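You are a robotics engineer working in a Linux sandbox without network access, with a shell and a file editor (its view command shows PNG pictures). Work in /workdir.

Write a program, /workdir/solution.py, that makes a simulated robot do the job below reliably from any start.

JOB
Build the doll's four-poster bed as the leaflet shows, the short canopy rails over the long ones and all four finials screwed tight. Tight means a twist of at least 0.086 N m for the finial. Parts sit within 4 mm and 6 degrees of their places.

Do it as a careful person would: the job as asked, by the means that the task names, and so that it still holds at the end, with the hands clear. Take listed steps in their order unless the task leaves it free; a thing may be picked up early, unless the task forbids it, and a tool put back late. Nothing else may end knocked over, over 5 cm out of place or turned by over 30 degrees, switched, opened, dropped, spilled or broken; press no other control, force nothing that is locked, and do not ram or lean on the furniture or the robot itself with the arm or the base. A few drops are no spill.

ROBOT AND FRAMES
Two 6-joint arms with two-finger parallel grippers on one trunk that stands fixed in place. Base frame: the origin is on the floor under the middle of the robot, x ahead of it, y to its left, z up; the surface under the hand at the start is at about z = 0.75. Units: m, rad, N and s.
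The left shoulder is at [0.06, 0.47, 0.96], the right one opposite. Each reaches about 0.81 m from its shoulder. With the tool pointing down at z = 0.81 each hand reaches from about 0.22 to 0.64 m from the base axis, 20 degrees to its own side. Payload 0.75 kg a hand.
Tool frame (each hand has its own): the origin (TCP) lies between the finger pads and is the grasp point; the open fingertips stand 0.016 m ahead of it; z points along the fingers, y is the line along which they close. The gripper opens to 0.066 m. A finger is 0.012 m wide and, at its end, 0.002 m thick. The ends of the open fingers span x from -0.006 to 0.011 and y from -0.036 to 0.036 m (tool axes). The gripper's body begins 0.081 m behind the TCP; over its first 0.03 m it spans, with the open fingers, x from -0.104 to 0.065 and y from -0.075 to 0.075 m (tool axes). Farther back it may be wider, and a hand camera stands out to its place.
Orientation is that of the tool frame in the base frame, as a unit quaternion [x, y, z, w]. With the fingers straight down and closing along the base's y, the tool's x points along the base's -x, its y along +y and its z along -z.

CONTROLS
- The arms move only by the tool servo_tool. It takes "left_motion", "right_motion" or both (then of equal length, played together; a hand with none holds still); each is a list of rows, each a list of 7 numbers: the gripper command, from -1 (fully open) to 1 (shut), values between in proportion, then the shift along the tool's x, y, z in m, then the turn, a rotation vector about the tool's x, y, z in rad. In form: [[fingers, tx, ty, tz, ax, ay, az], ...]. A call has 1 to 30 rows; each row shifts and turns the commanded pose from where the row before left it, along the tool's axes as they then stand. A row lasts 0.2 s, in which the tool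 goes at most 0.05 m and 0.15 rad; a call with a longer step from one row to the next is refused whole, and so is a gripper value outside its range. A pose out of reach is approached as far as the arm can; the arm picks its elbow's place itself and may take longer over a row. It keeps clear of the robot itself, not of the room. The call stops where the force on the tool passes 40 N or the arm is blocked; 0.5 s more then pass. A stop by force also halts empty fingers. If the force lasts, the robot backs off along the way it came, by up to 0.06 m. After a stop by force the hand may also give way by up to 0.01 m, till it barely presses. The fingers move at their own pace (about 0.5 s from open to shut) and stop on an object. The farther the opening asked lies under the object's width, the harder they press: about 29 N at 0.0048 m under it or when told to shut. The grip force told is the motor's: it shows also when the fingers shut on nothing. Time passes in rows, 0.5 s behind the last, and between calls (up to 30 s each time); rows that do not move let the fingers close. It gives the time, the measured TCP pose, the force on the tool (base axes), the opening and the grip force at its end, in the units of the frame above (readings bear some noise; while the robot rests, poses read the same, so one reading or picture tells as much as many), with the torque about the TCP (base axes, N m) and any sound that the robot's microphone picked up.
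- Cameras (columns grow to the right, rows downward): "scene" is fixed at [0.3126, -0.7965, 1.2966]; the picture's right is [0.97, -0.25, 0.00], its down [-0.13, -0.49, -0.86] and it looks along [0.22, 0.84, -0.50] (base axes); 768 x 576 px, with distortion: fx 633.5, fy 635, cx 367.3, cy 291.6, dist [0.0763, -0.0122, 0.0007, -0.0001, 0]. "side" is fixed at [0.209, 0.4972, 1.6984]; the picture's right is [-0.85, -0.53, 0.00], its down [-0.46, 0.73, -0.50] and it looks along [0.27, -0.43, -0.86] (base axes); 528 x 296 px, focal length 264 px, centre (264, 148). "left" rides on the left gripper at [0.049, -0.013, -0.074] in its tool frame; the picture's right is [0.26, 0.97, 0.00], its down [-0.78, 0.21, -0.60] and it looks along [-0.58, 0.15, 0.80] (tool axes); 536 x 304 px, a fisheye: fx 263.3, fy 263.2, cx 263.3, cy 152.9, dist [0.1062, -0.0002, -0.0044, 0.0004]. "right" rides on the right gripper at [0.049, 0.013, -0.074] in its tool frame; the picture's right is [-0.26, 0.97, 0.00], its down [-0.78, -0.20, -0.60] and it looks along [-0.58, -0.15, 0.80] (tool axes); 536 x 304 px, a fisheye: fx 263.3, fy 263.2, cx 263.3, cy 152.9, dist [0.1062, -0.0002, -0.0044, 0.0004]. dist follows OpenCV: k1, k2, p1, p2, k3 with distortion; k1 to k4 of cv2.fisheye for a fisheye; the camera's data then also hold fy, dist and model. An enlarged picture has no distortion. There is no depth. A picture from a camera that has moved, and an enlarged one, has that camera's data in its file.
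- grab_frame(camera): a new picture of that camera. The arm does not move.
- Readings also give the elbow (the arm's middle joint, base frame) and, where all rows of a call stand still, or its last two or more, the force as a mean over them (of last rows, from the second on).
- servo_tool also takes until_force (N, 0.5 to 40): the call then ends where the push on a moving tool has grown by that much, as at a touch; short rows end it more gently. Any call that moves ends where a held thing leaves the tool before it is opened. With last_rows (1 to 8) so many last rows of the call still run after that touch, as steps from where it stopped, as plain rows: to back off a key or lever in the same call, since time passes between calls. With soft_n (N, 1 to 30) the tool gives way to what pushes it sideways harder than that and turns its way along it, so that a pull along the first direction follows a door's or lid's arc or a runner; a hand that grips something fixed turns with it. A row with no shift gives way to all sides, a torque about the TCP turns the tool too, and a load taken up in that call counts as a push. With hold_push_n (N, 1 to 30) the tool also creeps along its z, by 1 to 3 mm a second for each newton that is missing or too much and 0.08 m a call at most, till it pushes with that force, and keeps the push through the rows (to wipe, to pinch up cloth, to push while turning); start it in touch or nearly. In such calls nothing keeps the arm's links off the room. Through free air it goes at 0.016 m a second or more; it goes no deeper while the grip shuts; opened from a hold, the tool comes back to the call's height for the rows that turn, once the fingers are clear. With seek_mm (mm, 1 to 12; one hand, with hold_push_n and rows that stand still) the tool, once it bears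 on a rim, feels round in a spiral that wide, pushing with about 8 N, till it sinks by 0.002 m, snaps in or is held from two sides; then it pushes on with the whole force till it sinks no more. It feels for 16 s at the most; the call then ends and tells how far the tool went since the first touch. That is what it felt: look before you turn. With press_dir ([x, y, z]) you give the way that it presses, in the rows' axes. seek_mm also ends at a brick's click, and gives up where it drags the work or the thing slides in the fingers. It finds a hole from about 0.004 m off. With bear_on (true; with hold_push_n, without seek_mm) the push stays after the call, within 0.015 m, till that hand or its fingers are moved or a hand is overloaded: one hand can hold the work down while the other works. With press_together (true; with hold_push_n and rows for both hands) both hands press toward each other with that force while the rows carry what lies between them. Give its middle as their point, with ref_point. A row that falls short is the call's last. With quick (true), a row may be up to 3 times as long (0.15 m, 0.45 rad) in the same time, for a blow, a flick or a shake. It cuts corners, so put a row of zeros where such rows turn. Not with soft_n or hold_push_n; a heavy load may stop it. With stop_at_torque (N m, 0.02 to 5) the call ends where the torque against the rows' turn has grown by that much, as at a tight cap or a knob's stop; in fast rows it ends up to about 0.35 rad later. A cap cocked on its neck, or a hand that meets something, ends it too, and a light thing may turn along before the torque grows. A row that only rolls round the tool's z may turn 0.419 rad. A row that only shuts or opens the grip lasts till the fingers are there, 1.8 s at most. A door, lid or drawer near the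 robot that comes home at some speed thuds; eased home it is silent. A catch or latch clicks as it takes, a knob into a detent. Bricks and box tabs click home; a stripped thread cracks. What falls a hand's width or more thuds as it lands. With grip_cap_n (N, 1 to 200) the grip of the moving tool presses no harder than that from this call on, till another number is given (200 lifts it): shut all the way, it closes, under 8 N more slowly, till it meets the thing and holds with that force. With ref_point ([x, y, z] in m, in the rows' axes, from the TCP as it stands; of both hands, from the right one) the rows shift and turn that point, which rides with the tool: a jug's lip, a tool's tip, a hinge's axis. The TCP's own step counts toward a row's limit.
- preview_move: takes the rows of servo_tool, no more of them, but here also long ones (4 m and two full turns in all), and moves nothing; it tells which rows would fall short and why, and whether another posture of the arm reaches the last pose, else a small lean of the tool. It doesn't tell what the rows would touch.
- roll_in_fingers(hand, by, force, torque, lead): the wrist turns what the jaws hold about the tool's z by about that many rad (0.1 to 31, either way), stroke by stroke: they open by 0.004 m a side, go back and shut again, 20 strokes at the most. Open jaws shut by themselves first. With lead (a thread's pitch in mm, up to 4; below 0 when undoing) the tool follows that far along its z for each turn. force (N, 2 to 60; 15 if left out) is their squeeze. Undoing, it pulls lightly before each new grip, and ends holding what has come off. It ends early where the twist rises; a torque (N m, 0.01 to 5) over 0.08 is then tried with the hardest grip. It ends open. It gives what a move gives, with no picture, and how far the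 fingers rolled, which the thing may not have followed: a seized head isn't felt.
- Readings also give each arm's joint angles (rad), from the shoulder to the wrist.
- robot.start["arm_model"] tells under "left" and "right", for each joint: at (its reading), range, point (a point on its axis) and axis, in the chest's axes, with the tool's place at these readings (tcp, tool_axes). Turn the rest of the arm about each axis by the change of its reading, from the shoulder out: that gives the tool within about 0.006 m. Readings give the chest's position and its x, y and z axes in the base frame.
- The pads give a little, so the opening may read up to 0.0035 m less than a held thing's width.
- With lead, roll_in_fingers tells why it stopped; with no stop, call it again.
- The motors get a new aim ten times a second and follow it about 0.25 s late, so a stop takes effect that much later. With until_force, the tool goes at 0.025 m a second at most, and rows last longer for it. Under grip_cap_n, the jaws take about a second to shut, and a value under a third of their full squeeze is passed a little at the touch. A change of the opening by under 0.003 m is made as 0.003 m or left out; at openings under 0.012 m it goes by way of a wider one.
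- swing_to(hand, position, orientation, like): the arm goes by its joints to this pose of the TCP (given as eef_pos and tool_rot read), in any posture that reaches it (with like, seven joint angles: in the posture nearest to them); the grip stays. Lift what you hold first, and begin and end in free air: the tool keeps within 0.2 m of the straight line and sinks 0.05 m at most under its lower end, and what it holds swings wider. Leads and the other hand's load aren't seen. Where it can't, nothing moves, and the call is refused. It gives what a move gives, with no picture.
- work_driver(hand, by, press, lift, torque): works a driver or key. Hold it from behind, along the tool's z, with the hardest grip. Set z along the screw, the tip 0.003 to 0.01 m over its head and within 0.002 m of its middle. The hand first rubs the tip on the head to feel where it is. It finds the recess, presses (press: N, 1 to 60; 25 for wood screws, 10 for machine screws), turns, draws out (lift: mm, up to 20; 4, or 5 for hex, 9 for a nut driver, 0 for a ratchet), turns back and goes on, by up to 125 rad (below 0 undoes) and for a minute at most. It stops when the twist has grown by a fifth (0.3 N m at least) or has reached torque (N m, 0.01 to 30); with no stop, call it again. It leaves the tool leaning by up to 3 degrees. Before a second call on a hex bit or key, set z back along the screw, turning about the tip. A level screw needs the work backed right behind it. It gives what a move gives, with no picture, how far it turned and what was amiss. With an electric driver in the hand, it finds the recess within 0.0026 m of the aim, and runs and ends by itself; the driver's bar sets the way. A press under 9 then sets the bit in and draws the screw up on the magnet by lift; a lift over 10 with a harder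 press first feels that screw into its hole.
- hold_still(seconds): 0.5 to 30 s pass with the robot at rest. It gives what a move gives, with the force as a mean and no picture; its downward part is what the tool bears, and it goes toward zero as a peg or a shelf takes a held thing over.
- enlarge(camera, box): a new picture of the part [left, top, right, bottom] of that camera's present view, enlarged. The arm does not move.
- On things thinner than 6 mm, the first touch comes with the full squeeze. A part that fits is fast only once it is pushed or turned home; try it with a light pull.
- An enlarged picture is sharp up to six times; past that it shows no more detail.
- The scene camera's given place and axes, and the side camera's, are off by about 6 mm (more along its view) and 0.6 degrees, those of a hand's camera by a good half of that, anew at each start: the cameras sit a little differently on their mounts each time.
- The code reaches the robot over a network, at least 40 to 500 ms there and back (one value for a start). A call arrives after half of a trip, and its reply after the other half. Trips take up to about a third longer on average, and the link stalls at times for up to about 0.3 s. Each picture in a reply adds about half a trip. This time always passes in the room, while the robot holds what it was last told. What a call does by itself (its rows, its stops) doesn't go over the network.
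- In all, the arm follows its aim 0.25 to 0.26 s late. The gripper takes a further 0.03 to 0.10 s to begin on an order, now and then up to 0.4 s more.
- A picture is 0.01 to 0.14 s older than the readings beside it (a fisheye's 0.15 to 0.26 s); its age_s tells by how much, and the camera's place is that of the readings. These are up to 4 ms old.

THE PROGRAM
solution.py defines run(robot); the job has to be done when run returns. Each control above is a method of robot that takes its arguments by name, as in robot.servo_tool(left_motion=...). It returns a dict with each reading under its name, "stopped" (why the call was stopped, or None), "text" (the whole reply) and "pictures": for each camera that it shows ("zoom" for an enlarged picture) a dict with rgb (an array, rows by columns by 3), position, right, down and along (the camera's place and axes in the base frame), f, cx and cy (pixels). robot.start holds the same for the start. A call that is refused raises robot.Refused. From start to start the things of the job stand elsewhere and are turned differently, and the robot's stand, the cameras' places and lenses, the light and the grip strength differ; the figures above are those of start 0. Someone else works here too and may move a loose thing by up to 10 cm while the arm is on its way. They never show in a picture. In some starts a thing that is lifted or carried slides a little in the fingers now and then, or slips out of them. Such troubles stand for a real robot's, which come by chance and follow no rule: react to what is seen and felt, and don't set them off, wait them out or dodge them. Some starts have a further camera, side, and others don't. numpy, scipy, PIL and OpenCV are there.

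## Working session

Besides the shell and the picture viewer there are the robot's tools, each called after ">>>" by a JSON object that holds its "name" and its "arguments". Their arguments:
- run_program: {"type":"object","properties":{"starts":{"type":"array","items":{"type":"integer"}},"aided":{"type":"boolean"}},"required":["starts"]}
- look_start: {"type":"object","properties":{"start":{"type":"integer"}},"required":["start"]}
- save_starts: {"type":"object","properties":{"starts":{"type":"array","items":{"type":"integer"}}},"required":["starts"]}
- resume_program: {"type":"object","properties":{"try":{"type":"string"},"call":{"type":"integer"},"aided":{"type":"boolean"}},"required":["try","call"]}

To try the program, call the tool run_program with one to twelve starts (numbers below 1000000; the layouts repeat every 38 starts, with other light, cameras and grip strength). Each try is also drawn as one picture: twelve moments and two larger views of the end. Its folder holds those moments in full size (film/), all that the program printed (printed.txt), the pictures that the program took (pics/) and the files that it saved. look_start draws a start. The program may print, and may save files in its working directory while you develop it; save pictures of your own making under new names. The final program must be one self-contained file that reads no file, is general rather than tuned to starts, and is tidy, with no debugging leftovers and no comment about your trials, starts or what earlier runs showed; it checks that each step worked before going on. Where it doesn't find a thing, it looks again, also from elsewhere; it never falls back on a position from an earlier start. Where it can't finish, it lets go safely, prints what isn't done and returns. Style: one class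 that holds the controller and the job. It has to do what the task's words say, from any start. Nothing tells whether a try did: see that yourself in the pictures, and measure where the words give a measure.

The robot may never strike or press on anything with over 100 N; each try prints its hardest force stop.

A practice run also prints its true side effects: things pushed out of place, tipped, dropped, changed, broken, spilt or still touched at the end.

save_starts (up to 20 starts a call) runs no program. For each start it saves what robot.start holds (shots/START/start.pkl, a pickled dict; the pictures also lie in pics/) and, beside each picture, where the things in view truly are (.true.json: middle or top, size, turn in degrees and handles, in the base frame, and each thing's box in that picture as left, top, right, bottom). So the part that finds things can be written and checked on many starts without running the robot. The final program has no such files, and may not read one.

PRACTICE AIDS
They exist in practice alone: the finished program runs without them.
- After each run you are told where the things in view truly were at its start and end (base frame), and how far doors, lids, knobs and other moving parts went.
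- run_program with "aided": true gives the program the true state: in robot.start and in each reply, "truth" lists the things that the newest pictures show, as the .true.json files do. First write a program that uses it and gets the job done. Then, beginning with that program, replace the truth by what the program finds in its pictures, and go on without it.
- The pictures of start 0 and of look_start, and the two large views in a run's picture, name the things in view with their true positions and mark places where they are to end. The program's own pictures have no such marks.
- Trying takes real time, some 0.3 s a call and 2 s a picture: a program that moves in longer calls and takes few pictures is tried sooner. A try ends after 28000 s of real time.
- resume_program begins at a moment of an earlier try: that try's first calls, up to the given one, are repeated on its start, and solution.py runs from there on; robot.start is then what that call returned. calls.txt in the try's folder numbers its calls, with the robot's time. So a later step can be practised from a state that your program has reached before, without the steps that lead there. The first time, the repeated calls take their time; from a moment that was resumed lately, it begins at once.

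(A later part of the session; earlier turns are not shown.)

View /workdir/tmp/a24.6.png

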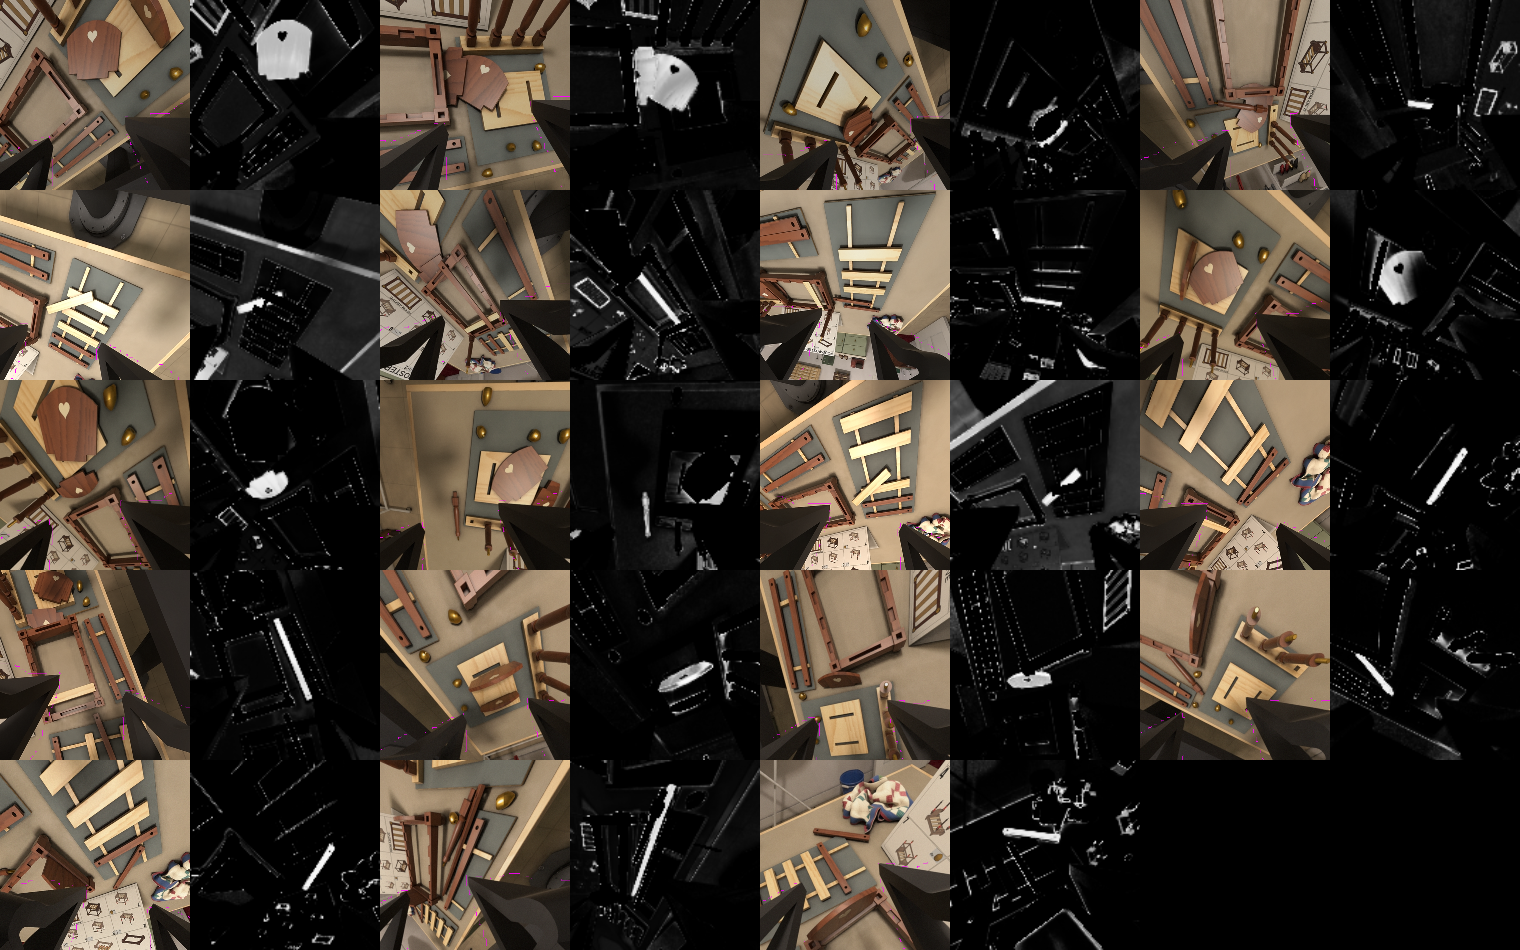

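```bash
cd /workdir && wc -l src/*.py dev/*.py tools/* && cat dev/harness.py && cat dev/job.py && cat dev/cfg.json && cat tools/mk.sh
```

```text
   255 src/10_geom.py
   104 src/15_arm.py
   142 src/20_models.py
   144 src/25_pictures.py
   147 src/30_belief.py
   240 src/40_seeing.py
   180 src/50_moving.py
   176 src/60_survey.py
   129 src/70_planning.py
   123 src/75_handling.py
   103 src/76_fitting.py
    65 src/77_screwing.py
   109 src/80_job.py
     4 src/90_run.py
    50 dev/drop.py
    15 dev/fin1.py
    45 dev/fin2.py
    18 dev/fin3.py
    30 dev/fin4.py
    26 dev/fin5.py
   120 dev/harness.py
     7 dev/job.py
     5 dev/survey.py
    22 dev/tq.py
   133 tools/ba.py
    10 tools/band.py
     1 tools/bashow.sh
    39 tools/dims.py
    66 tools/dry.py
    15 tools/ed.py
    81 tools/fit0.py
    39 tools/kin.py
    16 tools/lay.py
  2037 tools/lib.py
     6 tools/mk.sh
    18 tools/mont.py
    16 tools/mot.py
    23 tools/off.py
     4 tools/ov.sh
    21 tools/plot.py
    44 tools/resfit.py
    18 tools/resid.py
     4 tools/step.sh
     7 tools/summ.py
  4857 total


# ================================================================ development harness
import pickle, time, io, os, sys, traceback
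cv2.setNumThreads(1)
try:
    import threadpoolctl; threadpoolctl.threadpool_limits(1)
except Exception: pass
np.set_printoptions(precision=1, suppress=True, linewidth=200)
KINDS = {k.name: k for k in [FRAME, POST, FINIAL, HEADBOARD, FOOTBOARD, SLAT, LONG_RAIL, SHORT_RAIL, ROBOT_STAND, LEAFLET] + TRAYS}
class Pk(pickle.Pickler):
    def persistent_id(self, o):
        if isinstance(o, Record) and KINDS.get(getattr(o, 'name', None)) is o: return o.name
class Un(pickle.Unpickler):
    def persistent_load(self, n): return KINDS[n]
class Spy:
    def __init__(s, robot): s.r = robot; s.start = robot.start; s.Refused = robot.Refused; s.n = 0; s.truth = {}; s.f = open('replies.pkl', 'wb'); s.last = robot.start
    def __getattr__(s, name):
        def call(**k):
            r = getattr(s.r, name)(**k); s.n += 1; s.last = r
            pickle.dump((s.n, name, k, {a: b for a, b in r.items() if a != 'pictures'}), s.f); s.f.flush()
            if r.get('truth'): s.truth = r['truth']
            pass
            for l in r['text'].split('\n'):
                if not l.startswith(('left_', 'right_', 'chest', 'clock')) and 'joints allow' not in l and name != 'enlarge': print('#%d' % s.n, 'TEXT', l[:300], file=open('log.txt', 'a'))
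            return r
        return call
def desc(k, n):
    g = k.grips[n]; p = apply(g, [.003, 0, 0]) * 1e3; return '(%d,%d,%d t%d w%d)' % (*p.round(), round(np.degrees(np.arccos(-g[2, 2]))), k.widths[n] * 1e3)
class Dev(BedBuilder):
    def __init__(self, robot, state=None):
        os.makedirs('st', exist_ok=True); os.makedirs('ov', exist_ok=True)
        if state is None: super().__init__(Spy(robot))
        else:
            self.__dict__.update(Un(open(state, 'rb')).load()); self.__dict__.pop('floor', 0); self.__dict__.setdefault('hidden', []); self.bases = [self.frame] + self.trays
            if robot is not None: self.robot = Spy(robot); self.read(robot.start)
            else: self.robot = Record(n=0, truth={})
    def dump(self, name, **more):
        Pk(open('st/%s.pkl' % name, 'wb')).dump({**{k: v for k, v in vars(self).items() if k not in ('robot', 'fits')}, **more})
    def say(self, *a): print('#%d' % self.robot.n, *a, flush=True, file=open('log.txt', 'a') if isinstance(self.robot, Spy) else sys.stdout)
    def develop(self, arm, picture):
        if isinstance(self.robot, Spy): self.dump('v%04d' % self.robot.n, shot=(arm.name, picture))
        view = super().develop(arm, picture); view.n = self.robot.n; view.arm = arm
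        view.canvas = cv2.resize(picture['rgb'][..., ::-1], None, fx=2, fy=2, interpolation=cv2.INTER_CUBIC)
        m = cv2.resize((view.arm_depth < 5).astype(np.uint8), view.canvas.shape[1::-1], interpolation=cv2.INTER_NEAREST)
        cv2.drawContours(view.canvas, cv2.findContours(m, cv2.RETR_LIST, cv2.CHAIN_APPROX_NONE)[0], -1, (255, 0, 255), 1)
        cv2.imwrite('ov/%04d.jpg' % view.n, view.canvas)
        return view
    def match(self, view, thing, *a):
        fit = super().match(view, thing, *a)
        if fit: fit.view, fit.thing = view, thing; self.__dict__.setdefault('fits', []).append(fit); del self.fits[:-40]
        return fit
    def paint(self, fit, used, tell=True):
        if getattr(self, 'quiet', False): return
        for u, w in zip(fit.marks.pixel, fit.matched):
            c = ((0, 255, 0) if w > 0.3 else (255, 255, 0)) if used else (0, 0, 255)
            cv2.circle(fit.view.canvas, tuple(np.rint(((u + 0.5) * 2 - 0.5) * 4).astype(int)), 6, c, -1, cv2.LINE_AA, 2)
        cv2.imwrite('ov/%04d.jpg' % fit.view.n, fit.view.canvas)
        mid = adjoint(shift(*-fit.thing.kind.model.middle)) @ fit.step
        if tell: self.say('   see' if used else '   REJ', fit.view.arm.name[0], fit.thing.kind.name, fit.thing.number, 'n%d q%.2f s%.1f' % (len(fit.matched), fit.quality, fit.surprise), mid * 1e3)
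    def learn(self, rates, information, pull):
        for fit in getattr(self, 'fits', []):
            if fit.information is information: self.paint(fit, True)
        super().learn(rates, information, pull)
    def observe(self, view, thing):
        fit = super().observe(view, thing)
        if fit and fit.quality <= CREDIBLE: self.paint(fit, False)
        return fit
    def track(self, views, thing, stray):
        self.quiet, self.trail, was, t = True, [], thing.place, time.process_time()
        q = super().track(views, thing, stray); self.quiet = False; each = []
        for v in views:
            m = self.marks(v, [thing], 5)
            if len(m.pixel) >= 12:
                f = fine_step(v, m, self.looseness(thing, (0.1, 0.1, 0.1, 1, 1, 1)), np.zeros(6), 1); f.view, f.thing = v, thing
                self.paint(f, q and q > CREDIBLE, False); each.append('%s%d:%d/%.2f' % (v.arm.name[0], v.n, len(m.pixel), f.quality))
        if q is not None: self.say('   trk' if q > CREDIBLE else '   LOST', thing.kind.name, thing.number, 'q%.2f' % q, *each, 'h%d' % len(self.trail), adjoint(shift(*-thing.kind.model.middle)) @ twist(inv(was) @ thing.place) * 1e3, *(['%.2f' % x for x in self.trail] if len(self.trail) > 1 else []))
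        return q
    def agreement(self, *a):
        q = super().agreement(*a); self.__dict__.setdefault('trail', []).append(q or 0); return q
    def refit(self, views, part, guess):
        fit = super().refit(views, part, guess); m = part.kind.model.middle
        self.say('   refit', len(views), part.kind.name, apply(guess, m) * 1e3, '->', apply(fit.place, m) * 1e3, np.degrees(rotvec(fit.place)), 'p%.2f q%.2f c%.1f' % (fit.proof, self.agreement(views, [part]) or 0, self.crowding(part) * 1e3)); return fit
    def lose(self, thing): self.say('LOSE', thing.kind.name, thing.number, self.where(thing)[:3, 3] * 1e3); super().lose(thing)
    def find(self, part, *a):
        r = super().find(part, *a); self.say('FOUND' if r else 'notfound', part.kind.name, part.number, apply(self.where(part), part.kind.model.middle) * 1e3, 'up', self.where(part)[2, :3] * 100); return r
    def pick(self, arm, part, n): self.say('pick', arm.name, part.number, desc(part.kind, n)); super().pick(arm, part, n)
    def hand_over(self, g, t, part, n, place): self.say('over', t.name, desc(part.kind, n), place[:3, 3] * 1e3); super().hand_over(g, t, part, n, place)
    def clasp(self, arm, part, width):
        try: super().clasp(arm, part, width)
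        finally: self.say('clasp', arm.name, 'opening %.1f of %.1f' % (arm.opening * 1e3, width * 1e3))
    def lower(self, arm, seat, height, aside=0):
        part = arm.load; before = self.offset(part, seat).ravel() * 1e3; o = super().lower(arm, seat, height, aside)
        self.say('lower %.0f' % (height * 1e3), before, '->', o.ravel() * 1e3, 'sd', np.sqrt(np.diag(self.doubt_of_ends(part, seat))) * 1e4, 'aside', np.ravel(aside) * 1e3); return o
    def drive(self, arm, *a, **k):
        r = super().drive(arm, *a, **k)
        if k.get('grip_cap_n', 200) < 200: self.felt.append('%.2f/%.2f/%.1f' % (r[arm.name + '_ft_torque'][2], -np.array(r[arm.name + '_ft_torque']) @ links(arm.q)[-1][:3, 2], arm.opening * 1e3))
        return r
    def stroke(self, arm, finial, grips, squeeze, *a):
        self.felt = []
        try: return super().stroke(arm, finial, grips, squeeze, *a)
        finally: self.say('stroke', arm.name[0], len(grips), 't%.0f' % np.degrees(np.arccos(-grips[0][2, 2])), 'N%d' % squeeze, *self.felt, finial.place[:3, 3] * 1e3, *['yaw %d' % t['yaw'] for t in self.robot.truth if t['name'] == 'finial' and np.linalg.norm(t['centre'] - self.where(finial)[:3, 3]) < 0.04], 'bed', self.frame.place[:2, 3] * 1e3)
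    def install(self, sort, seat):
        super().install(sort, seat)
        part = min((t for t in self.family(self.frame) if t.kind is sort), key=lambda t: np.linalg.norm(t.place[:3, 3] - seat[:3, 3]))
        self.say('DONE', min((twist(inv(s) @ part.place) for s in seat @ sort.alike), key=np.linalg.norm) * 1e3)
    def attempt(self, words, method, *a):
        self.count = getattr(self, 'count', -1) + 1; self.dump('task%02d' % self.count)
        k = next((str(k) for k, s in enumerate(STEPS) if len(a) == 2 and s[1] is a[1]), words[:2] + str(getattr(a[0], 'number', '') if a else ''))
        self.say('=== STEP', k, 'task%02d' % self.count, words, 'cpu %.0f' % time.process_time(), time.strftime('%X'))
        def call():
            try: method(*a)
            except Exception as e:
                self.say('MISHAP', repr(e), '/'.join(f.name for f in traceback.extract_tb(e.__traceback__)[1:])); raise
        if os.path.exists('/workdir/dev/STOP') or self.count >= getattr(self, 'until', 99): raise KeyError('stop')
        return super().attempt(words, call)
    def report(self):
        sd = np.sqrt(np.diag(self.covariance)) * 1e3
        for a in self.arms: self.say(a.name, 'dq', a.offsets * 1e3, sd[a.joints.states], 'cam', twist(inv(CAMERA_MOUNTS[a.name]) @ a.camera.place) * 1e3, sd[a.camera.states], 'base', twist(shift(*-a.shoulder) @ a.base.place) * 1e3)
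        for t in self.things: self.say(t.number, t.kind.name, apply(self.where(t), t.kind.model.middle) * 1e3, np.degrees(rotvec(self.where(t))), 'rel', twist(t.place) * 1e3)
def run(robot):
    import json
    cfg = json.load(open('/workdir/dev/cfg.json')); t = time.process_time()
    d = Dev(robot, cfg.get('state')); d.until = cfg.get('until', 99)
    try: d.build()
    except Exception: traceback.print_exc(file=sys.stdout)
    d.report(); d.dump('end'); d.say('cpu', time.process_time() - t)
{"until":50}
#!/bin/sh
# tools/mk.sh [dev/script.py]  -> solution.py (final if no script)
cd /workdir
if [ -n "$1" ]; then cat $(ls src/*.py | grep -v 90_run) dev/harness.py "$@" > solution.py; else cat src/*.py > solution.py; fi
cat $(ls src/*.py | grep -v 90_run) dev/harness.py > tools/lib.py
python3 -m py_compile solution.py && wc -l solution.py
```

```bash
cd /workdir && cat src/10_geom.py src/15_arm.py src/20_models.py
```

```text
import itertools
from types import SimpleNamespace as Record

import cv2
import numpy as np
from scipy.linalg import block_diag
from scipy.spatial import ConvexHull
from scipy.spatial.distance import cdist
from scipy.spatial.transform import Rotation

MM = 0.001
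EX, EY, EZ = np.eye(3)


# ---------------------------------------------------------------- rigid motions

def unit(v):
    return v / np.maximum(np.linalg.norm(v, axis=-1, keepdims=True), 1e-12)


def rot(vector):
    """Rotation matrix of a rotation vector."""
    return cv2.Rodrigues(np.asarray(vector, float))[0]


def rotvec(R):
    """Rotation vector of a rotation matrix or pose."""
    v = np.array([R[2, 1] - R[1, 2], R[0, 2] - R[2, 0], R[1, 0] - R[0, 1]]) / 2
    sin, cos = np.linalg.norm(v), (R[0, 0] + R[1, 1] + R[2, 2] - 1) / 2
    if cos < -0.99:
        return cv2.Rodrigues(np.ascontiguousarray(R[:3, :3]))[0].ravel()
    return v if sin < 1e-9 else v * np.arctan2(sin, cos) / sin


def pose(R=None, p=(0, 0, 0)):
    T = np.eye(4)
    T[:3, 3] = p
    if R is not None:
        T[:3, :3] = R
    return T


def shift(x, y, z):
    return pose(None, (x, y, z))


def turn(axis, angle):
    """Pose of a turn about an axis; many angles give many poses."""
    K = pose(skew(axis)) - np.diag([0, 0, 0, 1])
    angle = np.asarray(angle)[..., None, None]
    return np.eye(4) + np.sin(angle) * K + (1 - np.cos(angle)) * (K @ K)


def inv(T):
    result = np.zeros_like(T)
    result[..., :3, :3] = np.swapaxes(T[..., :3, :3], -1, -2)
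    result[..., :3, 3:] = -result[..., :3, :3] @ T[..., :3, 3:]
    result[..., 3, 3] = 1
    return result


def apply(T, points):
    return np.asarray(points) @ np.swapaxes(T[..., :3, :3], -1, -2) + (T[:3, 3] if T.ndim == 2 else T[..., None, :3, 3])


def skew(v):
    return np.array([[0, -v[2], v[1]], [v[2], 0, -v[0]], [-v[1], v[0], 0]])


def nudge(step):
    """Pose of a small shift and turn."""
    return pose(rot(step[3:]), step[:3])


def twist(T):
    """The shift and turn that make up a pose."""
    return np.r_[T[:3, 3], rotvec(T)]


def adjoint(T):
    """Carries a small shift and turn from the axes of T into the axes that T is given in."""
    R = T[:3, :3]
    return np.block([[R, skew(T[:3, 3]) @ R], [np.zeros((3, 3)), R]])


# ---------------------------------------------------------------- shapes (built in mm)

def solid(corners, material):
    """A convex piece, as its corners and its bounding planes."""
    corners = np.asarray(corners, float) * MM
    planes = np.unique(ConvexHull(corners).equations.round(7), axis=0)
    return Record(corners=corners, planes=planes, material=material)


def edge(a, b, normal_a, normal_b):
    """Samples of a sharp edge: point, tangent and the normals of its two faces."""
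    a, b = np.asarray(a, float), np.asarray(b, float)
    count = max(1, int(np.linalg.norm(b - a) / 1.2))
    points = a + np.outer((np.arange(count) + 0.5) / count, b - a)
    return np.c_[points * MM, np.tile(np.r_[unit(b - a), normal_a, normal_b], (count, 1))]


def box(centre, size):
    return np.array([np.subtract(centre, np.divide(size, 2)), np.add(centre, np.divide(size, 2))])


def slab(x, y, length, width, bottom, top):
    return box((x, y, (bottom + top) / 2), (length, width, top - bottom))


def carve(block, cut):
    """The boxes that remain of a box when another is cut out of it."""
    if np.any(np.minimum(block[1], cut[1]) <= np.maximum(block[0], cut[0])):
        return [block]
    rest, block = [], block.copy()
    for axis, side in itertools.product((2, 0, 1), (0, 1)):
        if block[0, axis] < cut[side, axis] < block[1, axis]:
            rest.append(block.copy())
            rest[-1][1 - side, axis] = block[side, axis] = cut[side, axis]
    return rest


def blocks(material, boxes, cuts=()):
    """A piece made of upright boxes, less the boxes cut out of them."""
    for cut in cuts:
        boxes = [rest for block in boxes for rest in carve(block, cut)]
    bounds = np.array(boxes)
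    edges = []
    for axis in range(3):
        u, v = np.eye(3)[(axis + 1) % 3], np.eye(3)[(axis + 2) % 3]
        w, stops = np.eye(3)[axis], np.unique(bounds[:, :, axis].round(5))
        lines = {(round(b[i] @ u, 5), round(b[j] @ v, 5)) for b in boxes for i in (0, 1) for j in (0, 1)}
        quarters = np.array([(1, 1), (1, -1), (-1, 1), (-1, -1)])
        for a, b in sorted(lines):
            foot = a * u + b * v
            probes = foot + np.outer((stops[1:] + stops[:-1]) / 2, w)[:, None] + 0.001 * quarters @ [u, v]
            probes = probes[:, :, None]
            filled = ((probes > bounds[:, 0]) & (probes < bounds[:, 1])).all(-1).any(-1)
            for pattern, run in itertools.groupby(range(len(filled)), lambda k: tuple(filled[k])):
                if sum(pattern) == 1:
                    run, (su, sv) = list(run), -quarters[np.argmax(pattern)]
                    edges.append(edge(foot + stops[run[0]] * w, foot + stops[run[-1] + 1] * w, su * u, sv * v))
    solids = [solid(list(itertools.product(*block.T)), material) for block in boxes]
    return Record(solids=solids, edges=edges, flanks=[])


def plate(material, contour, thickness, pieces=(slice(None),)):
    """A board: its contour runs anticlockwise in y and z and falls into convex pieces; its thickness lies along x."""
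    ring, half = np.array([(0, y, z) for y, z in contour], float), EX * thickness / 2
    normals = unit(np.cross(np.roll(ring, -1, 0) - ring, EX))
    edges = [edge(a + side * half, b + side * half, normal, side * EX)
             for a, b, normal in zip(ring, np.roll(ring, -1, 0), normals) for side in (1, -1)]
    edges += [edge(a - half, a + half, before, after)
              for a, before, after in zip(ring, np.roll(normals, 1, 0), normals)
              if before @ after < 0.8 and np.cross(before, after)[0] > 0]
    return Record(solids=[solid(np.r_[ring[k] + half, ring[k] - half], material) for k in pieces], edges=edges, flanks=[])


def circle(x, z, radius, normal_a, normal_b):
    """Samples of a round edge about an upright axis; its normals are given as (outward, upward)."""
    angle = np.linspace(0, 2 * np.pi, max(24, int(5 * radius)), endpoint=False)
    out = np.c_[np.cos(angle), np.sin(angle), 0 * angle]
    return np.c_[(out * radius + (x, 0, z)) * MM, np.cross(EZ, out),
                 out * normal_a[0] + EZ * normal_a[1], out * normal_b[0] + EZ * normal_b[1]]


def turned(material, profile, rims=()):
    """A piece turned about z from (height, radius) pairs; rims are the pairs that show as edges."""
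    profile = np.array(profile, float)
    angle = np.linspace(0, 2 * np.pi, 12, endpoint=False)
    out = np.c_[np.cos(angle), np.sin(angle), 0 * angle]
    solids, flanks, normals = [], [], [(0, -1)]
    for (z0, r0), (z1, r1) in zip(profile, profile[1:]):
        solids.append(solid(np.r_[out * r0 + EZ * z0, out * r1 + EZ * z1], material))
        count = max(1, int((z1 - z0) / 1.2))
        part = (np.arange(count) + 0.5) / count
        slope = (r1 - r0) / (z1 - z0)
        flanks.append(np.c_[(z0 + part * (z1 - z0)) * MM, (r0 + part * (r1 - r0)) * MM, np.full(count, slope)])
        normals.append(unit(np.array([1, -slope])))
    normals.append((0, 1))
    edges = [circle(0, *profile[k], normals[:-1][k], normals[1:][k]) for k in rims]
    return Record(solids=solids, edges=edges, flanks=flanks)


def shape(*pieces, marks=(), rounding=0.0):
    """Joins pieces, and further edges, into the model of one thing."""
    solids = [s for piece in pieces for s in piece.solids]
    edges = [e for piece in pieces for e in piece.edges] + list(marks)
    flanks = [f for piece in pieces for f in piece.flanks]
    lines = np.repeat(np.arange(len(edges) + 2 * len(flanks)), [len(e) for e in edges + flanks + flanks])
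    edges, flanks = np.vstack(edges), np.vstack(flanks + [np.zeros((0, 3))])
    corners = np.vstack([s.corners for s in solids])
    return Record(
        bounds=np.array([corners.min(0), corners.max(0)]), middle=(corners.min(0) + corners.max(0)) / 2,
        planes=np.vstack([s.planes for s in solids]).astype(np.float32),
        firsts=np.cumsum([0] + [len(s.planes) for s in solids[:-1]]),
        materials=np.array([s.material for s in solids]), boxes=np.array([len(s.planes) == 6 for s in solids]),
        balls=np.r_[edges[::6, :4] * (1, 1, 1, 0), np.pad(flanks[::4, :2], ((0, 0), (2, 0)))],
        corners=corners, edges=edges, flanks=flanks, lines=lines, rounding=rounding * MM)


def outline(model, eye):
    """Points, tangents and line numbers of the edges and silhouettes that face an eye (model's axes)."""
    point, tangent, normal_a, normal_b = np.hsplit(model.edges, 4)
    sight, outward = unit(eye - point), normal_a + normal_b
    facing = np.array([(sight * normal_a).sum(1), (sight * normal_b).sum(1)])
    sideways = unit(np.cross(sight, tangent))
    sideways *= np.sign((sideways * outward).sum(1, keepdims=True))
    seen_at = np.where(facing.min(0)[:, None] > 0, unit(outward), sideways)
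    flatness = (normal_a * normal_b).sum(1)
    points, tangents = [point + (np.abs(flatness[:, None]) < 0.1) * model.rounding * (seen_at - outward)], [tangent]
    keep = [np.where((flatness > 0.7) & (flatness < 0.999), facing.prod(0) < 0, facing.max(0) > 0.05)]
    z, radius, slope = model.flanks.T
    cos = (radius + slope * (eye[2] - z)) / max(np.hypot(eye[0], eye[1]), 1e-9)
    for side in (1, -1):
        angle = np.arctan2(eye[1], eye[0]) + side * np.arccos(np.clip(cos, -1, 1))
        out = np.c_[np.cos(angle), np.sin(angle), 0 * angle]
        points.append(out * radius[:, None] + np.outer(z, EZ))
        tangents.append(unit(out * slope[:, None] + EZ))
        keep.append(np.abs(cos) < 0.98)
    keep = np.concatenate(keep)
    return np.vstack(points)[keep], np.vstack(tangents)[keep], model.lines[keep]


def batches(chosen, size=4000):
    """The numbers of the chosen entries, a batch at a time."""
    numbers = np.flatnonzero(chosen)
    return [numbers[first:first + size] for first in range(0, len(numbers), size)]


def trace(model, eye, rays):
    """How far along each ray (in its own lengths) the model is first hit, and the material there."""
    depth, material = np.full(len(rays), np.inf), np.zeros(len(rays), int)
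    steps = (model.bounds[:, None] - eye) / np.where(rays == 0, 1e-12, rays)
    for near in batches(np.maximum(steps.min(0).max(1), 0) < steps.max(0).min(1)):
        normals = model.planes[:, :3]
        rate = normals @ rays[near].T.astype(np.float32) + np.float32(1e-12)
        at = -(normals @ eye + model.planes[:, 3]).astype(np.float32)[:, None] / rate
        enter = np.maximum.reduceat(np.where(rate < 0, at, 0), model.firsts)
        leave = np.minimum.reduceat(np.where(rate > 0, at, 1e9), model.firsts)
        enter[enter >= leave] = np.inf
        depth[near], material[near] = enter.min(0), model.materials[enter.argmin(0)]
    return depth, material


def distance(model, points, within=0.06):
    """About how far points lie outside the model (below zero inside it)."""
    result = np.linalg.norm(np.maximum(0, np.maximum(model.bounds[0] - points, points - model.bounds[1])), axis=1)
    for near in batches(result < within):
        height = model.planes[:, :3] @ points[near].T.astype(np.float32) + model.planes[:, 3:]
        beyond = np.maximum.reduceat(height, model.firsts)
        diagonal = np.sqrt(np.add.reduceat(np.maximum(height, 0) ** 2, model.firsts))
        exact = np.where(model.boxes[:, None] & (beyond > 0), diagonal, beyond).min(0)
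        result[near] = np.where(result[near] > 0, np.maximum(exact, result[near]), exact)
    return result


# ---------------------------------------------------------------- the arms

SHOULDER = np.array([0.06, 0.47, 0.96])
ELBOW_OFFSET, LINK, HAND = 0.05955, 0.3, 0.1997
UPPER_ARM = np.hypot(ELBOW_OFFSET, LINK)
JOINTS = [(EZ, pose()), (EY, pose()), (EY, shift(ELBOW_OFFSET, 0, LINK) @ turn(EY, -np.pi / 2)),
          (EX, shift(LINK, 0, 0)), (EY, pose()), (EX, pose())]
FLANGE = shift(HAND, 0, 0) @ turn(EY, np.pi / 2)
JOINT_RANGE = np.array([(-2.0, -1.7, 0.43, -2.95, 0.2, -2.95), (2.0, 1.17, 2.5, 2.95, 2.1, 2.95)])
EASY_RANGE = JOINT_RANGE + [[0.12], [-0.05]]
ARM_MASSES, LINK_WEIGHT = ((1, (0.02, 0, 0.2)), (2, (0.17, 0, 0)), (6, (0, 0, -0.115))), 7.5
RESTING_LEAD = np.array([0, -7, -9, 0, -3, 0]) / 1000
READING_NOISE = np.array([0.1, 0.1, 0.1, 1, 1, 1]) / 1000
WIDEST = 0.066
CAMERA_MOUNTS = {'left': nudge(np.array([48.75, -12.75, -74.54, -543.8, -418.4, 1264.5]) / 1000),
                 'right': nudge(np.array([47.8, 13.36, -73.84, -447.9, -582.5, 1759.1]) / 1000)}


def links(q):
    """Poses of the six links and of the tool, from the shoulder, for one set of joint angles or many."""
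    poses = [pose()]
    for k, (axis, offset) in enumerate(JOINTS):
        poses.append(poses[-1] @ offset @ turn(axis, q[..., k]))
    return poses[1:] + [poses[-1] @ FLANGE]


def screws(q):
    """The shift and turn of the tool, in its own axes, that each joint makes."""
    *poses, tool = links(q)
    return np.array([adjoint(inv(tool) @ T)[:, 3:] @ axis for T, (axis, _) in zip(poses, JOINTS)]).T


def joint_angles(tool):
    """Joint angles for poses of the tool from the shoulder, with the elbow up; stretched where out of reach."""
    wrist = tool @ inv(FLANGE)
    x, y, z = np.moveaxis(wrist[..., :3, 3], -1, 0)
    waist, rise, span = np.arctan2(y, x), np.arctan2(z, np.hypot(x, y)), np.sqrt(x * x + y * y + z * z)
    above = np.arccos(np.clip((UPPER_ARM ** 2 + span ** 2 - LINK ** 2) / (2 * UPPER_ARM * span), -1, 1))
    below = np.arccos(np.clip((LINK ** 2 + span ** 2 - UPPER_ARM ** 2) / (2 * LINK * span), -1, 1))
    shoulder, pitch = np.pi / 2 - rise - above - np.arctan2(ELBOW_OFFSET, LINK), below - rise
    M = turn(EY, -pitch) @ turn(EZ, -waist) @ wrist
    return np.stack([waist, shoulder, pitch - shoulder + np.pi / 2, np.arctan2(M[..., 1, 0], -M[..., 2, 0]),
                     np.arccos(np.clip(M[..., 0, 0], -1, 1)), np.arctan2(M[..., 0, 1], M[..., 0, 2])], -1)


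def outreach(q):
    """How far the wrist is from the upright axis of the first joint."""
    return ELBOW_OFFSET * np.cos(q[..., 1]) + LINK * (np.sin(q[..., 1]) + np.sin(q[..., 1] + q[..., 2]))


def dead_band(q):
    """How far each joint's command must lead it, downward and upward, against its load and its friction."""
    poses, torques = links(q), np.zeros(6)
    for link, centre in ARM_MASSES:
        for k in range(min(link, 5) + 1):
            lever = apply(poses[link], centre) - poses[k][:3, 3]
            torques[k] -= LINK_WEIGHT * np.cross(poses[k][:3, :3] @ JOINTS[k][0], lever)[2]
    sag = torques * (0, -2.9, -1.48, -8.42, -4.37, 0)
    friction = (2.44, 8.57, 6.71, 2.26, 3.77, 2.82) + np.abs(torques) * (0, 1.55, 0, 0, 0, 0)
    return np.array([sag - friction, sag + friction]) / 1000


def rods(*segments):
    """Balls (x, y, z, radius) strung between pairs of balls that are given in mm."""
    balls = []
    for a, b in np.array(segments, float):
        part, length = 0, max(np.linalg.norm(b[:3] - a[:3]), 1e-6)
        while part < 1 - 0.3 * b[3] / length:
            balls.append(a + (b - a) * part)
            part += 1.1 * balls[-1][3] / length
        balls.append(b)
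    return np.array(balls) * MM


FINGER = rods([(0.5, 1.8, 14.7, 2), (-24, 10, -50, 10.5)], [(7, 1.8, 14.7, 2), (14, 6.5, -24, 7)],
              [(20, 8.5, -36, 9), (18, 11, -54, 12)], [(3, 4.5, -4, 5), (-2, 13, -52, 13.5)],
              [(-9, 12, -70, 16), (9, 12, -70, 16)], [(19, 13, -36, 7), (22, 20, -50, 8.5)])
PALM = rods([(-15, -60, -97, 21), (-15, 60, -97, 21)], [(7, -60, -97, 21), (7, 60, -97, 21)],
            [(-99, -10, -110, 16), (-45, -10, -127, 16)], [(-99, 10, -110, 16), (-45, 10, -127, 16)],
            [(-5, 0, -135, 37), (-5, 0, -200, 37)])
HAND_CAMERA = rods([(50, -13, -84, 17), (30, -13, -98, 13)])
ARM_BALLS = {1: rods([(0, 0, 225, 45), (0, 0, 300, 45)]), 2: rods([(0, 0, 0, 50), (270, 0, 0, 36)])}


def hand_balls(side, opening):
    """Balls that fill a hand, in its tool's axes; side is 1 for the left hand and -1 for the right."""
    shut = np.r_[FINGER, FINGER * (1, -1, 1, 1), PALM, HAND_CAMERA * (1, side, 1, 1)]
    slide = np.zeros_like(shut)
    slide[:2 * len(FINGER), 1] = np.repeat([0.5, -0.5], len(FINGER))
    return shut + np.multiply.outer(opening, slide)


def moved(T, balls):
    centres = apply(T, balls[..., :3])
    return np.concatenate([centres, np.broadcast_to(balls[..., 3:], centres.shape[:-1] + (1,))], -1)


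def gap_between(balls, others):
    """The least gap between each of many sets of balls and one further set."""
    a, b = balls[..., :3], others[:, :3]
    squares = (a * a).sum(-1)[..., None] + (b * b).sum(-1) - 2 * a @ b.T
    return ((np.sqrt(np.abs(squares)) - others[:, 3]).min(-1) - balls[..., 3]).min(-1)


# ---------------------------------------------------------------- the kit (sizes in mm)

TABLE = 0.75
OTHER, RED, PALE, GREY, BRASS = range(5)
CORNERS = list(itertools.product((-135, 135), (80, -80)))
POCKETS = (-87, -29, 29, 87)
STUD = np.array([0, 0, 189 * MM])  # the top of a post


def spins(count):
    return turn(EZ, np.linspace(0, 2 * np.pi, count, endpoint=False))


def holds(width, points, depths, tilts, cost, faces=(pose(),)):
    """Ways to grip a part across the y of some faces, at points (x, z) that lie a depth beyond the TCP."""
    return [Record(tool=shift(x * MM, y * MM, z * MM) @ face @ turn(EY, np.pi - np.radians(tilt)) @ flip
                   @ shift(-3 * MM, 0, -depth * MM), width=width * MM, cost=cost(x + y, z, depth, tilt))
            for (x, y, z), depth, tilt, face, flip in itertools.product(points, depths, tilts, faces, spins(2))]


def kind(name, model, grips=(), alike=2, entry=0, ends=((0, 0, 0),), rests=(pose(),), grain=2.5):
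    """A sort of thing: shape, grips, symmetry, how deep its ends enter their seat, how it can lie, how finely it is sought."""
    grips = [g for g in grips if min(
        (distance(model, b[:, :3]) - b[:, 3]).min()
        for b in (moved(g.tool, hand_balls(side, g.width + 16 * MM)) for side in (1, -1))) > 5 * MM]
    return Record(name=name, model=model, alike=spins(alike), entry=entry * MM, ends=np.array(ends) * MM, grain=grain * MM,
                  grips=np.array([g.tool for g in grips]), widths=np.array([g.width for g in grips]),
                  costs=np.array([g.cost for g in grips]),
                  rests=[shift(0, 0, -apply(T, model.corners)[:, 2].min()) @ shift(*-apply(T, model.middle)[:2], 0) @ T
                         for T in rests])


def strip(name, length, width, height, stations, entry, holes=()):
    """A slat or a canopy rail."""
    rims = [circle(x, z, 3.45, (0, up), (0, up)) for x in holes for z, up in ((height, 1), (0, -1))]
    model = shape(blocks(RED if holes else PALE, [slab(0, 0, length, width, 0, height)]), marks=rims, rounding=0.8)
    points = [(x, 0, height / 2) for x in stations]
    by_edges = holds(width, points, (7, 17.5 - height / 2), range(-60, 61, 10),
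                     lambda x, z, depth, tilt: (x / 100) ** 2 + (tilt / 60) ** 2 + depth / 3)
    by_faces = holds(height, points, (6,), range(-45, 46, 15),
                     lambda x, z, depth, tilt: 4 + (x / 100) ** 2, turn(EX, (np.pi / 2, -np.pi / 2)))
    leaning = [grip for lean in (0.12, 0.24) for grip in holds(
        width, points, (10,), range(-30, 31, 15),
        lambda x, z, depth, tilt: 60 * lean + (x / 100) ** 2, turn(EX, (lean, -lean)))]
    return kind(name, model, by_edges + by_faces + leaning, entry=entry, ends=np.outer(holes or (-76, 76), EX),
                rests=turn(EX, (0, np.pi / 2)), grain=length / 60)


def board(name, height):
    """A headboard or footboard."""
    def arch(y):
        return height - 89.4 + np.sqrt(89.4 ** 2 - y ** 2)
    tongue = [(-40, 13), (-40, 0), (40, 0), (40, 13)]
    panel = [(62, 13)] + [(y, arch(y)) for y in np.linspace(62, -62, 15)] + [(-62, 13)]
    model = shape(plate(RED, tongue + panel, 8, (slice(4), slice(4, None))), rounding=0.8)
    top, faces = [(0, y, arch(y) - 18) for y in (-44, -22, 0, 22, 44)], [turn(EZ, np.pi / 2)]
    rim = [(0, y, z) for y in (-54, -32, 0, 32, 54) for z in (arch(y) - 10, 8 + 13 * (abs(y) > 40))]
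    grips = holds(8, top, (0,), range(-90, 91, 15), lambda x, z, depth, tilt: (x / 30) ** 2 + (tilt / 60) ** 2, faces)
    grips += holds(8, rim, (10,), range(-180, 180, 20), lambda *_: 7, faces)
    leaning = turn(EY, np.radians((30, 60)))[:, None] @ turn(EX, np.radians((0, 90, 160, 200, 270)))
    return kind(name, model, grips, entry=13, ends=np.outer((-40, 40), EY), grain=5,
                rests=[*turn(EY, (0, np.pi / 2)), *leaning.reshape(-1, 4, 4)])


def post():
    profile = [(42, 7), (47, 10), (52, 7), (59, 9), (67, 9.9), (149, 6.9), (154, 9), (165, 9)]
    model = shape(blocks(RED, [slab(0, 0, 10.8, 10.8, 0, 17), slab(0, 0, 19.8, 19.8, 17, 42)]), turned(RED, profile, [-1]),
                  turned(BRASS, [(165, 2.9), (188, 2.9), (189, 2)], [-1]), rounding=0.8)
    grips = [g for z in (72, 100, 128, 158) for g in holds(
        2 * np.interp(z, *np.transpose(profile)), [(0, 0, z)], (0,), (0, 20, 35, 50, 65, 80, 95, 115),
        lambda x, z, depth, tilt: z / 60 + (tilt / 70) ** 2, spins(16))]
    grips += [g for z in (72, 100, 128) for g in holds(
        2 * np.interp(z, *np.transpose(profile)), [(0, 0, z)], (9,), (50, 70, 90, 110, 130), lambda *_: 5, spins(16))]
    return kind('post', model, grips, alike=4, entry=17, rests=turn(EY, np.radians((0, 65, 90, 115))), grain=3.2)


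def finial():
    profile = [(0, 7.5), (3.5, 10.5), (12, 10.5), (17.5, 9.4), (22.5, 5.5), (26, 1.3)]
    model = shape(turned(BRASS, profile, range(5)), marks=[circle(0, 26, 1.3, (0, 1), (0, 1))])
    grips = holds(21, [(0, 0, 9.5)], (5, 10), (0, 15, 25, 35, 45, 55, 65, 78, 90, 110),
                  lambda x, z, depth, tilt: (tilt / 50) ** 2 + depth / 10, spins(24))
    grips += holds(26, [(0, 0, 13)], (10,), (0,), lambda *_: 6, spins(24) @ turn(EX, np.pi / 2))
    return kind('finial', model, grips, alike=24, entry=2.8, rests=turn(EY, (0, np.radians(95))))


def frame():
    beams = [slab(x, y, 26, 26, 24, 60) for x, y in CORNERS]
    beams += [slab(0, y, 250, 16, 28, 56) for y in (-80, 80)] + [slab(x, 0, 20, 140, 28, 56) for x in (-135, 135)]
    cuts = [slab(x, y, 11.4, 11.4, 42, 70) for x, y in CORNERS]
    cuts += [slab(x, 0, 8.4, 80.4, 42, 70) for x in (-135, 135)] + [slab(x, 0, 27, 164.2, 50, 70) for x in POCKETS]
    feet = Record(solids=blocks(RED, [slab(x, y, 16, 16, 0, 24) for x, y in CORNERS]).solids, edges=[], flanks=[])
    return kind('frame', shape(blocks(RED, beams, cuts), feet, rounding=0.5), grain=6)


def tray(name, base, fittings, contents):
    """A tray of the kit with the parts that come on it, as (kind, x, y, z); only its upper edges show well."""
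    pieces = [blocks(GREY, [base]), blocks(PALE, fittings)]
    for piece in pieces:
        piece.edges = [e for e in piece.edges if e[0, 8] + e[0, 11] > 0]
    result = kind(name, shape(*pieces, rounding=1), alike=1, grain=5.7)
    result.contents = [(sort, shift(x * MM, y * MM, z * MM)) for sort, x, y, z in contents]
    return result


FRAME, POST, FINIAL = frame(), post(), finial()
HEADBOARD, FOOTBOARD = board('headboard', 105), board('footboard', 68)
SLAT = strip('slat', 163, 26, 10, (-66, -50, -30, 0, 30, 50, 66), 6)
LONG_RAIL = strip('long rail', 298, 18, 8, range(-105, 106, 35), 24, (-135, 135))
SHORT_RAIL = strip('short rail', 188, 18, 8, (-72, -50, -25, 0, 25, 50, 72), 16, (-80, 80))
TRAYS = [
    tray('rail tray', slab(0, 0, 322, 84, 0, 8), [slab(x, 0, 10, 76, 8, 16) for x in (-90, 90)],
         [(LONG_RAIL, 0, y, 16) for y in (-26, 26)]),
    tray('slat tray', slab(0, 0, 210, 330, 0, 8), [slab(x, 0, 10, 316, 8, 16) for x in (-50, 50)],
         [(SLAT, 0, y, 16) for y in (-142, -84, -26, 32)] + [(SHORT_RAIL, 0, y, 16) for y in (88, 142)]),
    tray('post tray', slab(0, 4.5, 230, 301, 0, 8), [slab(0, 0, 170, 132, 8, 22), slab(0, 135, 210, 34, 8, 26)],
         [(HEADBOARD, -45, 0, 9), (FOOTBOARD, 45, 0, 9)] + [(POST, x, 135, 9) for x in (-84, -28, 28, 84)])]
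ROBOT_STAND = kind('stand', shape(blocks(OTHER, [slab(-100, 0, 580, 1400, 0, 835)]
                                         + [slab(20, y, 290, 220, 835, 990) for y in (-470, 470)])))
LEAFLET = kind('leaflet', shape(plate(OTHER, [(140, 0), (340, 0), (295, 280), (280, 280)], 500)))

# The leaflet's steps, as (kind, seat). The frame's x points to the foot end, its y away from the robot.
STEPS = [(sort, shift(x * MM, y * MM, z * MM) @ turn(EZ, np.radians(yaw))) for sort, x, y, z, yaw in (
    [(SLAT, x, 0, 50, 90) for x in POCKETS]
    + [(HEADBOARD, -135, 0, 43, 0), (FOOTBOARD, 135, 0, 43, 0)]
    + [(POST, x, y, 43, 0) for x, y in CORNERS]
    + [(LONG_RAIL, 0, y, 208, 0) for y in (80, -80)]
    + [(SHORT_RAIL, x, 0, 216, 90) for x in (-135, 135)]
    + [(FINIAL, x, y, 230, 0) for x, y in CORNERS])]

PATCHES = [np.array([x, y]) for x in (0.36, 0.6) for y in (-0.5, -0.25, 0, 0.25, 0.5)]  # these cover the table
BACK = shift(0, 0, -0.045)  # where the tool waits before it closes in on a part
HOVER = 0.015  # how far a carried part stays over its seat
CANOPY = 0.224  # the height of the short rails' tops, where the finials end up
PITCH = 0.001
TIGHT = 0.086
LIGHT, FIRM, UNCAPPED = 6, 25, 200  # limits for the grip, in N
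EMPTY = 0.003  # fingers that shut farther than this hold nothing
PLAY = 0.012  # how much wider than a part the fingers open
CRAMPED = 20  # the cost of a grip that leaves less room than is wanted
COVERED = 60  # the cost of taking a part from under another
```

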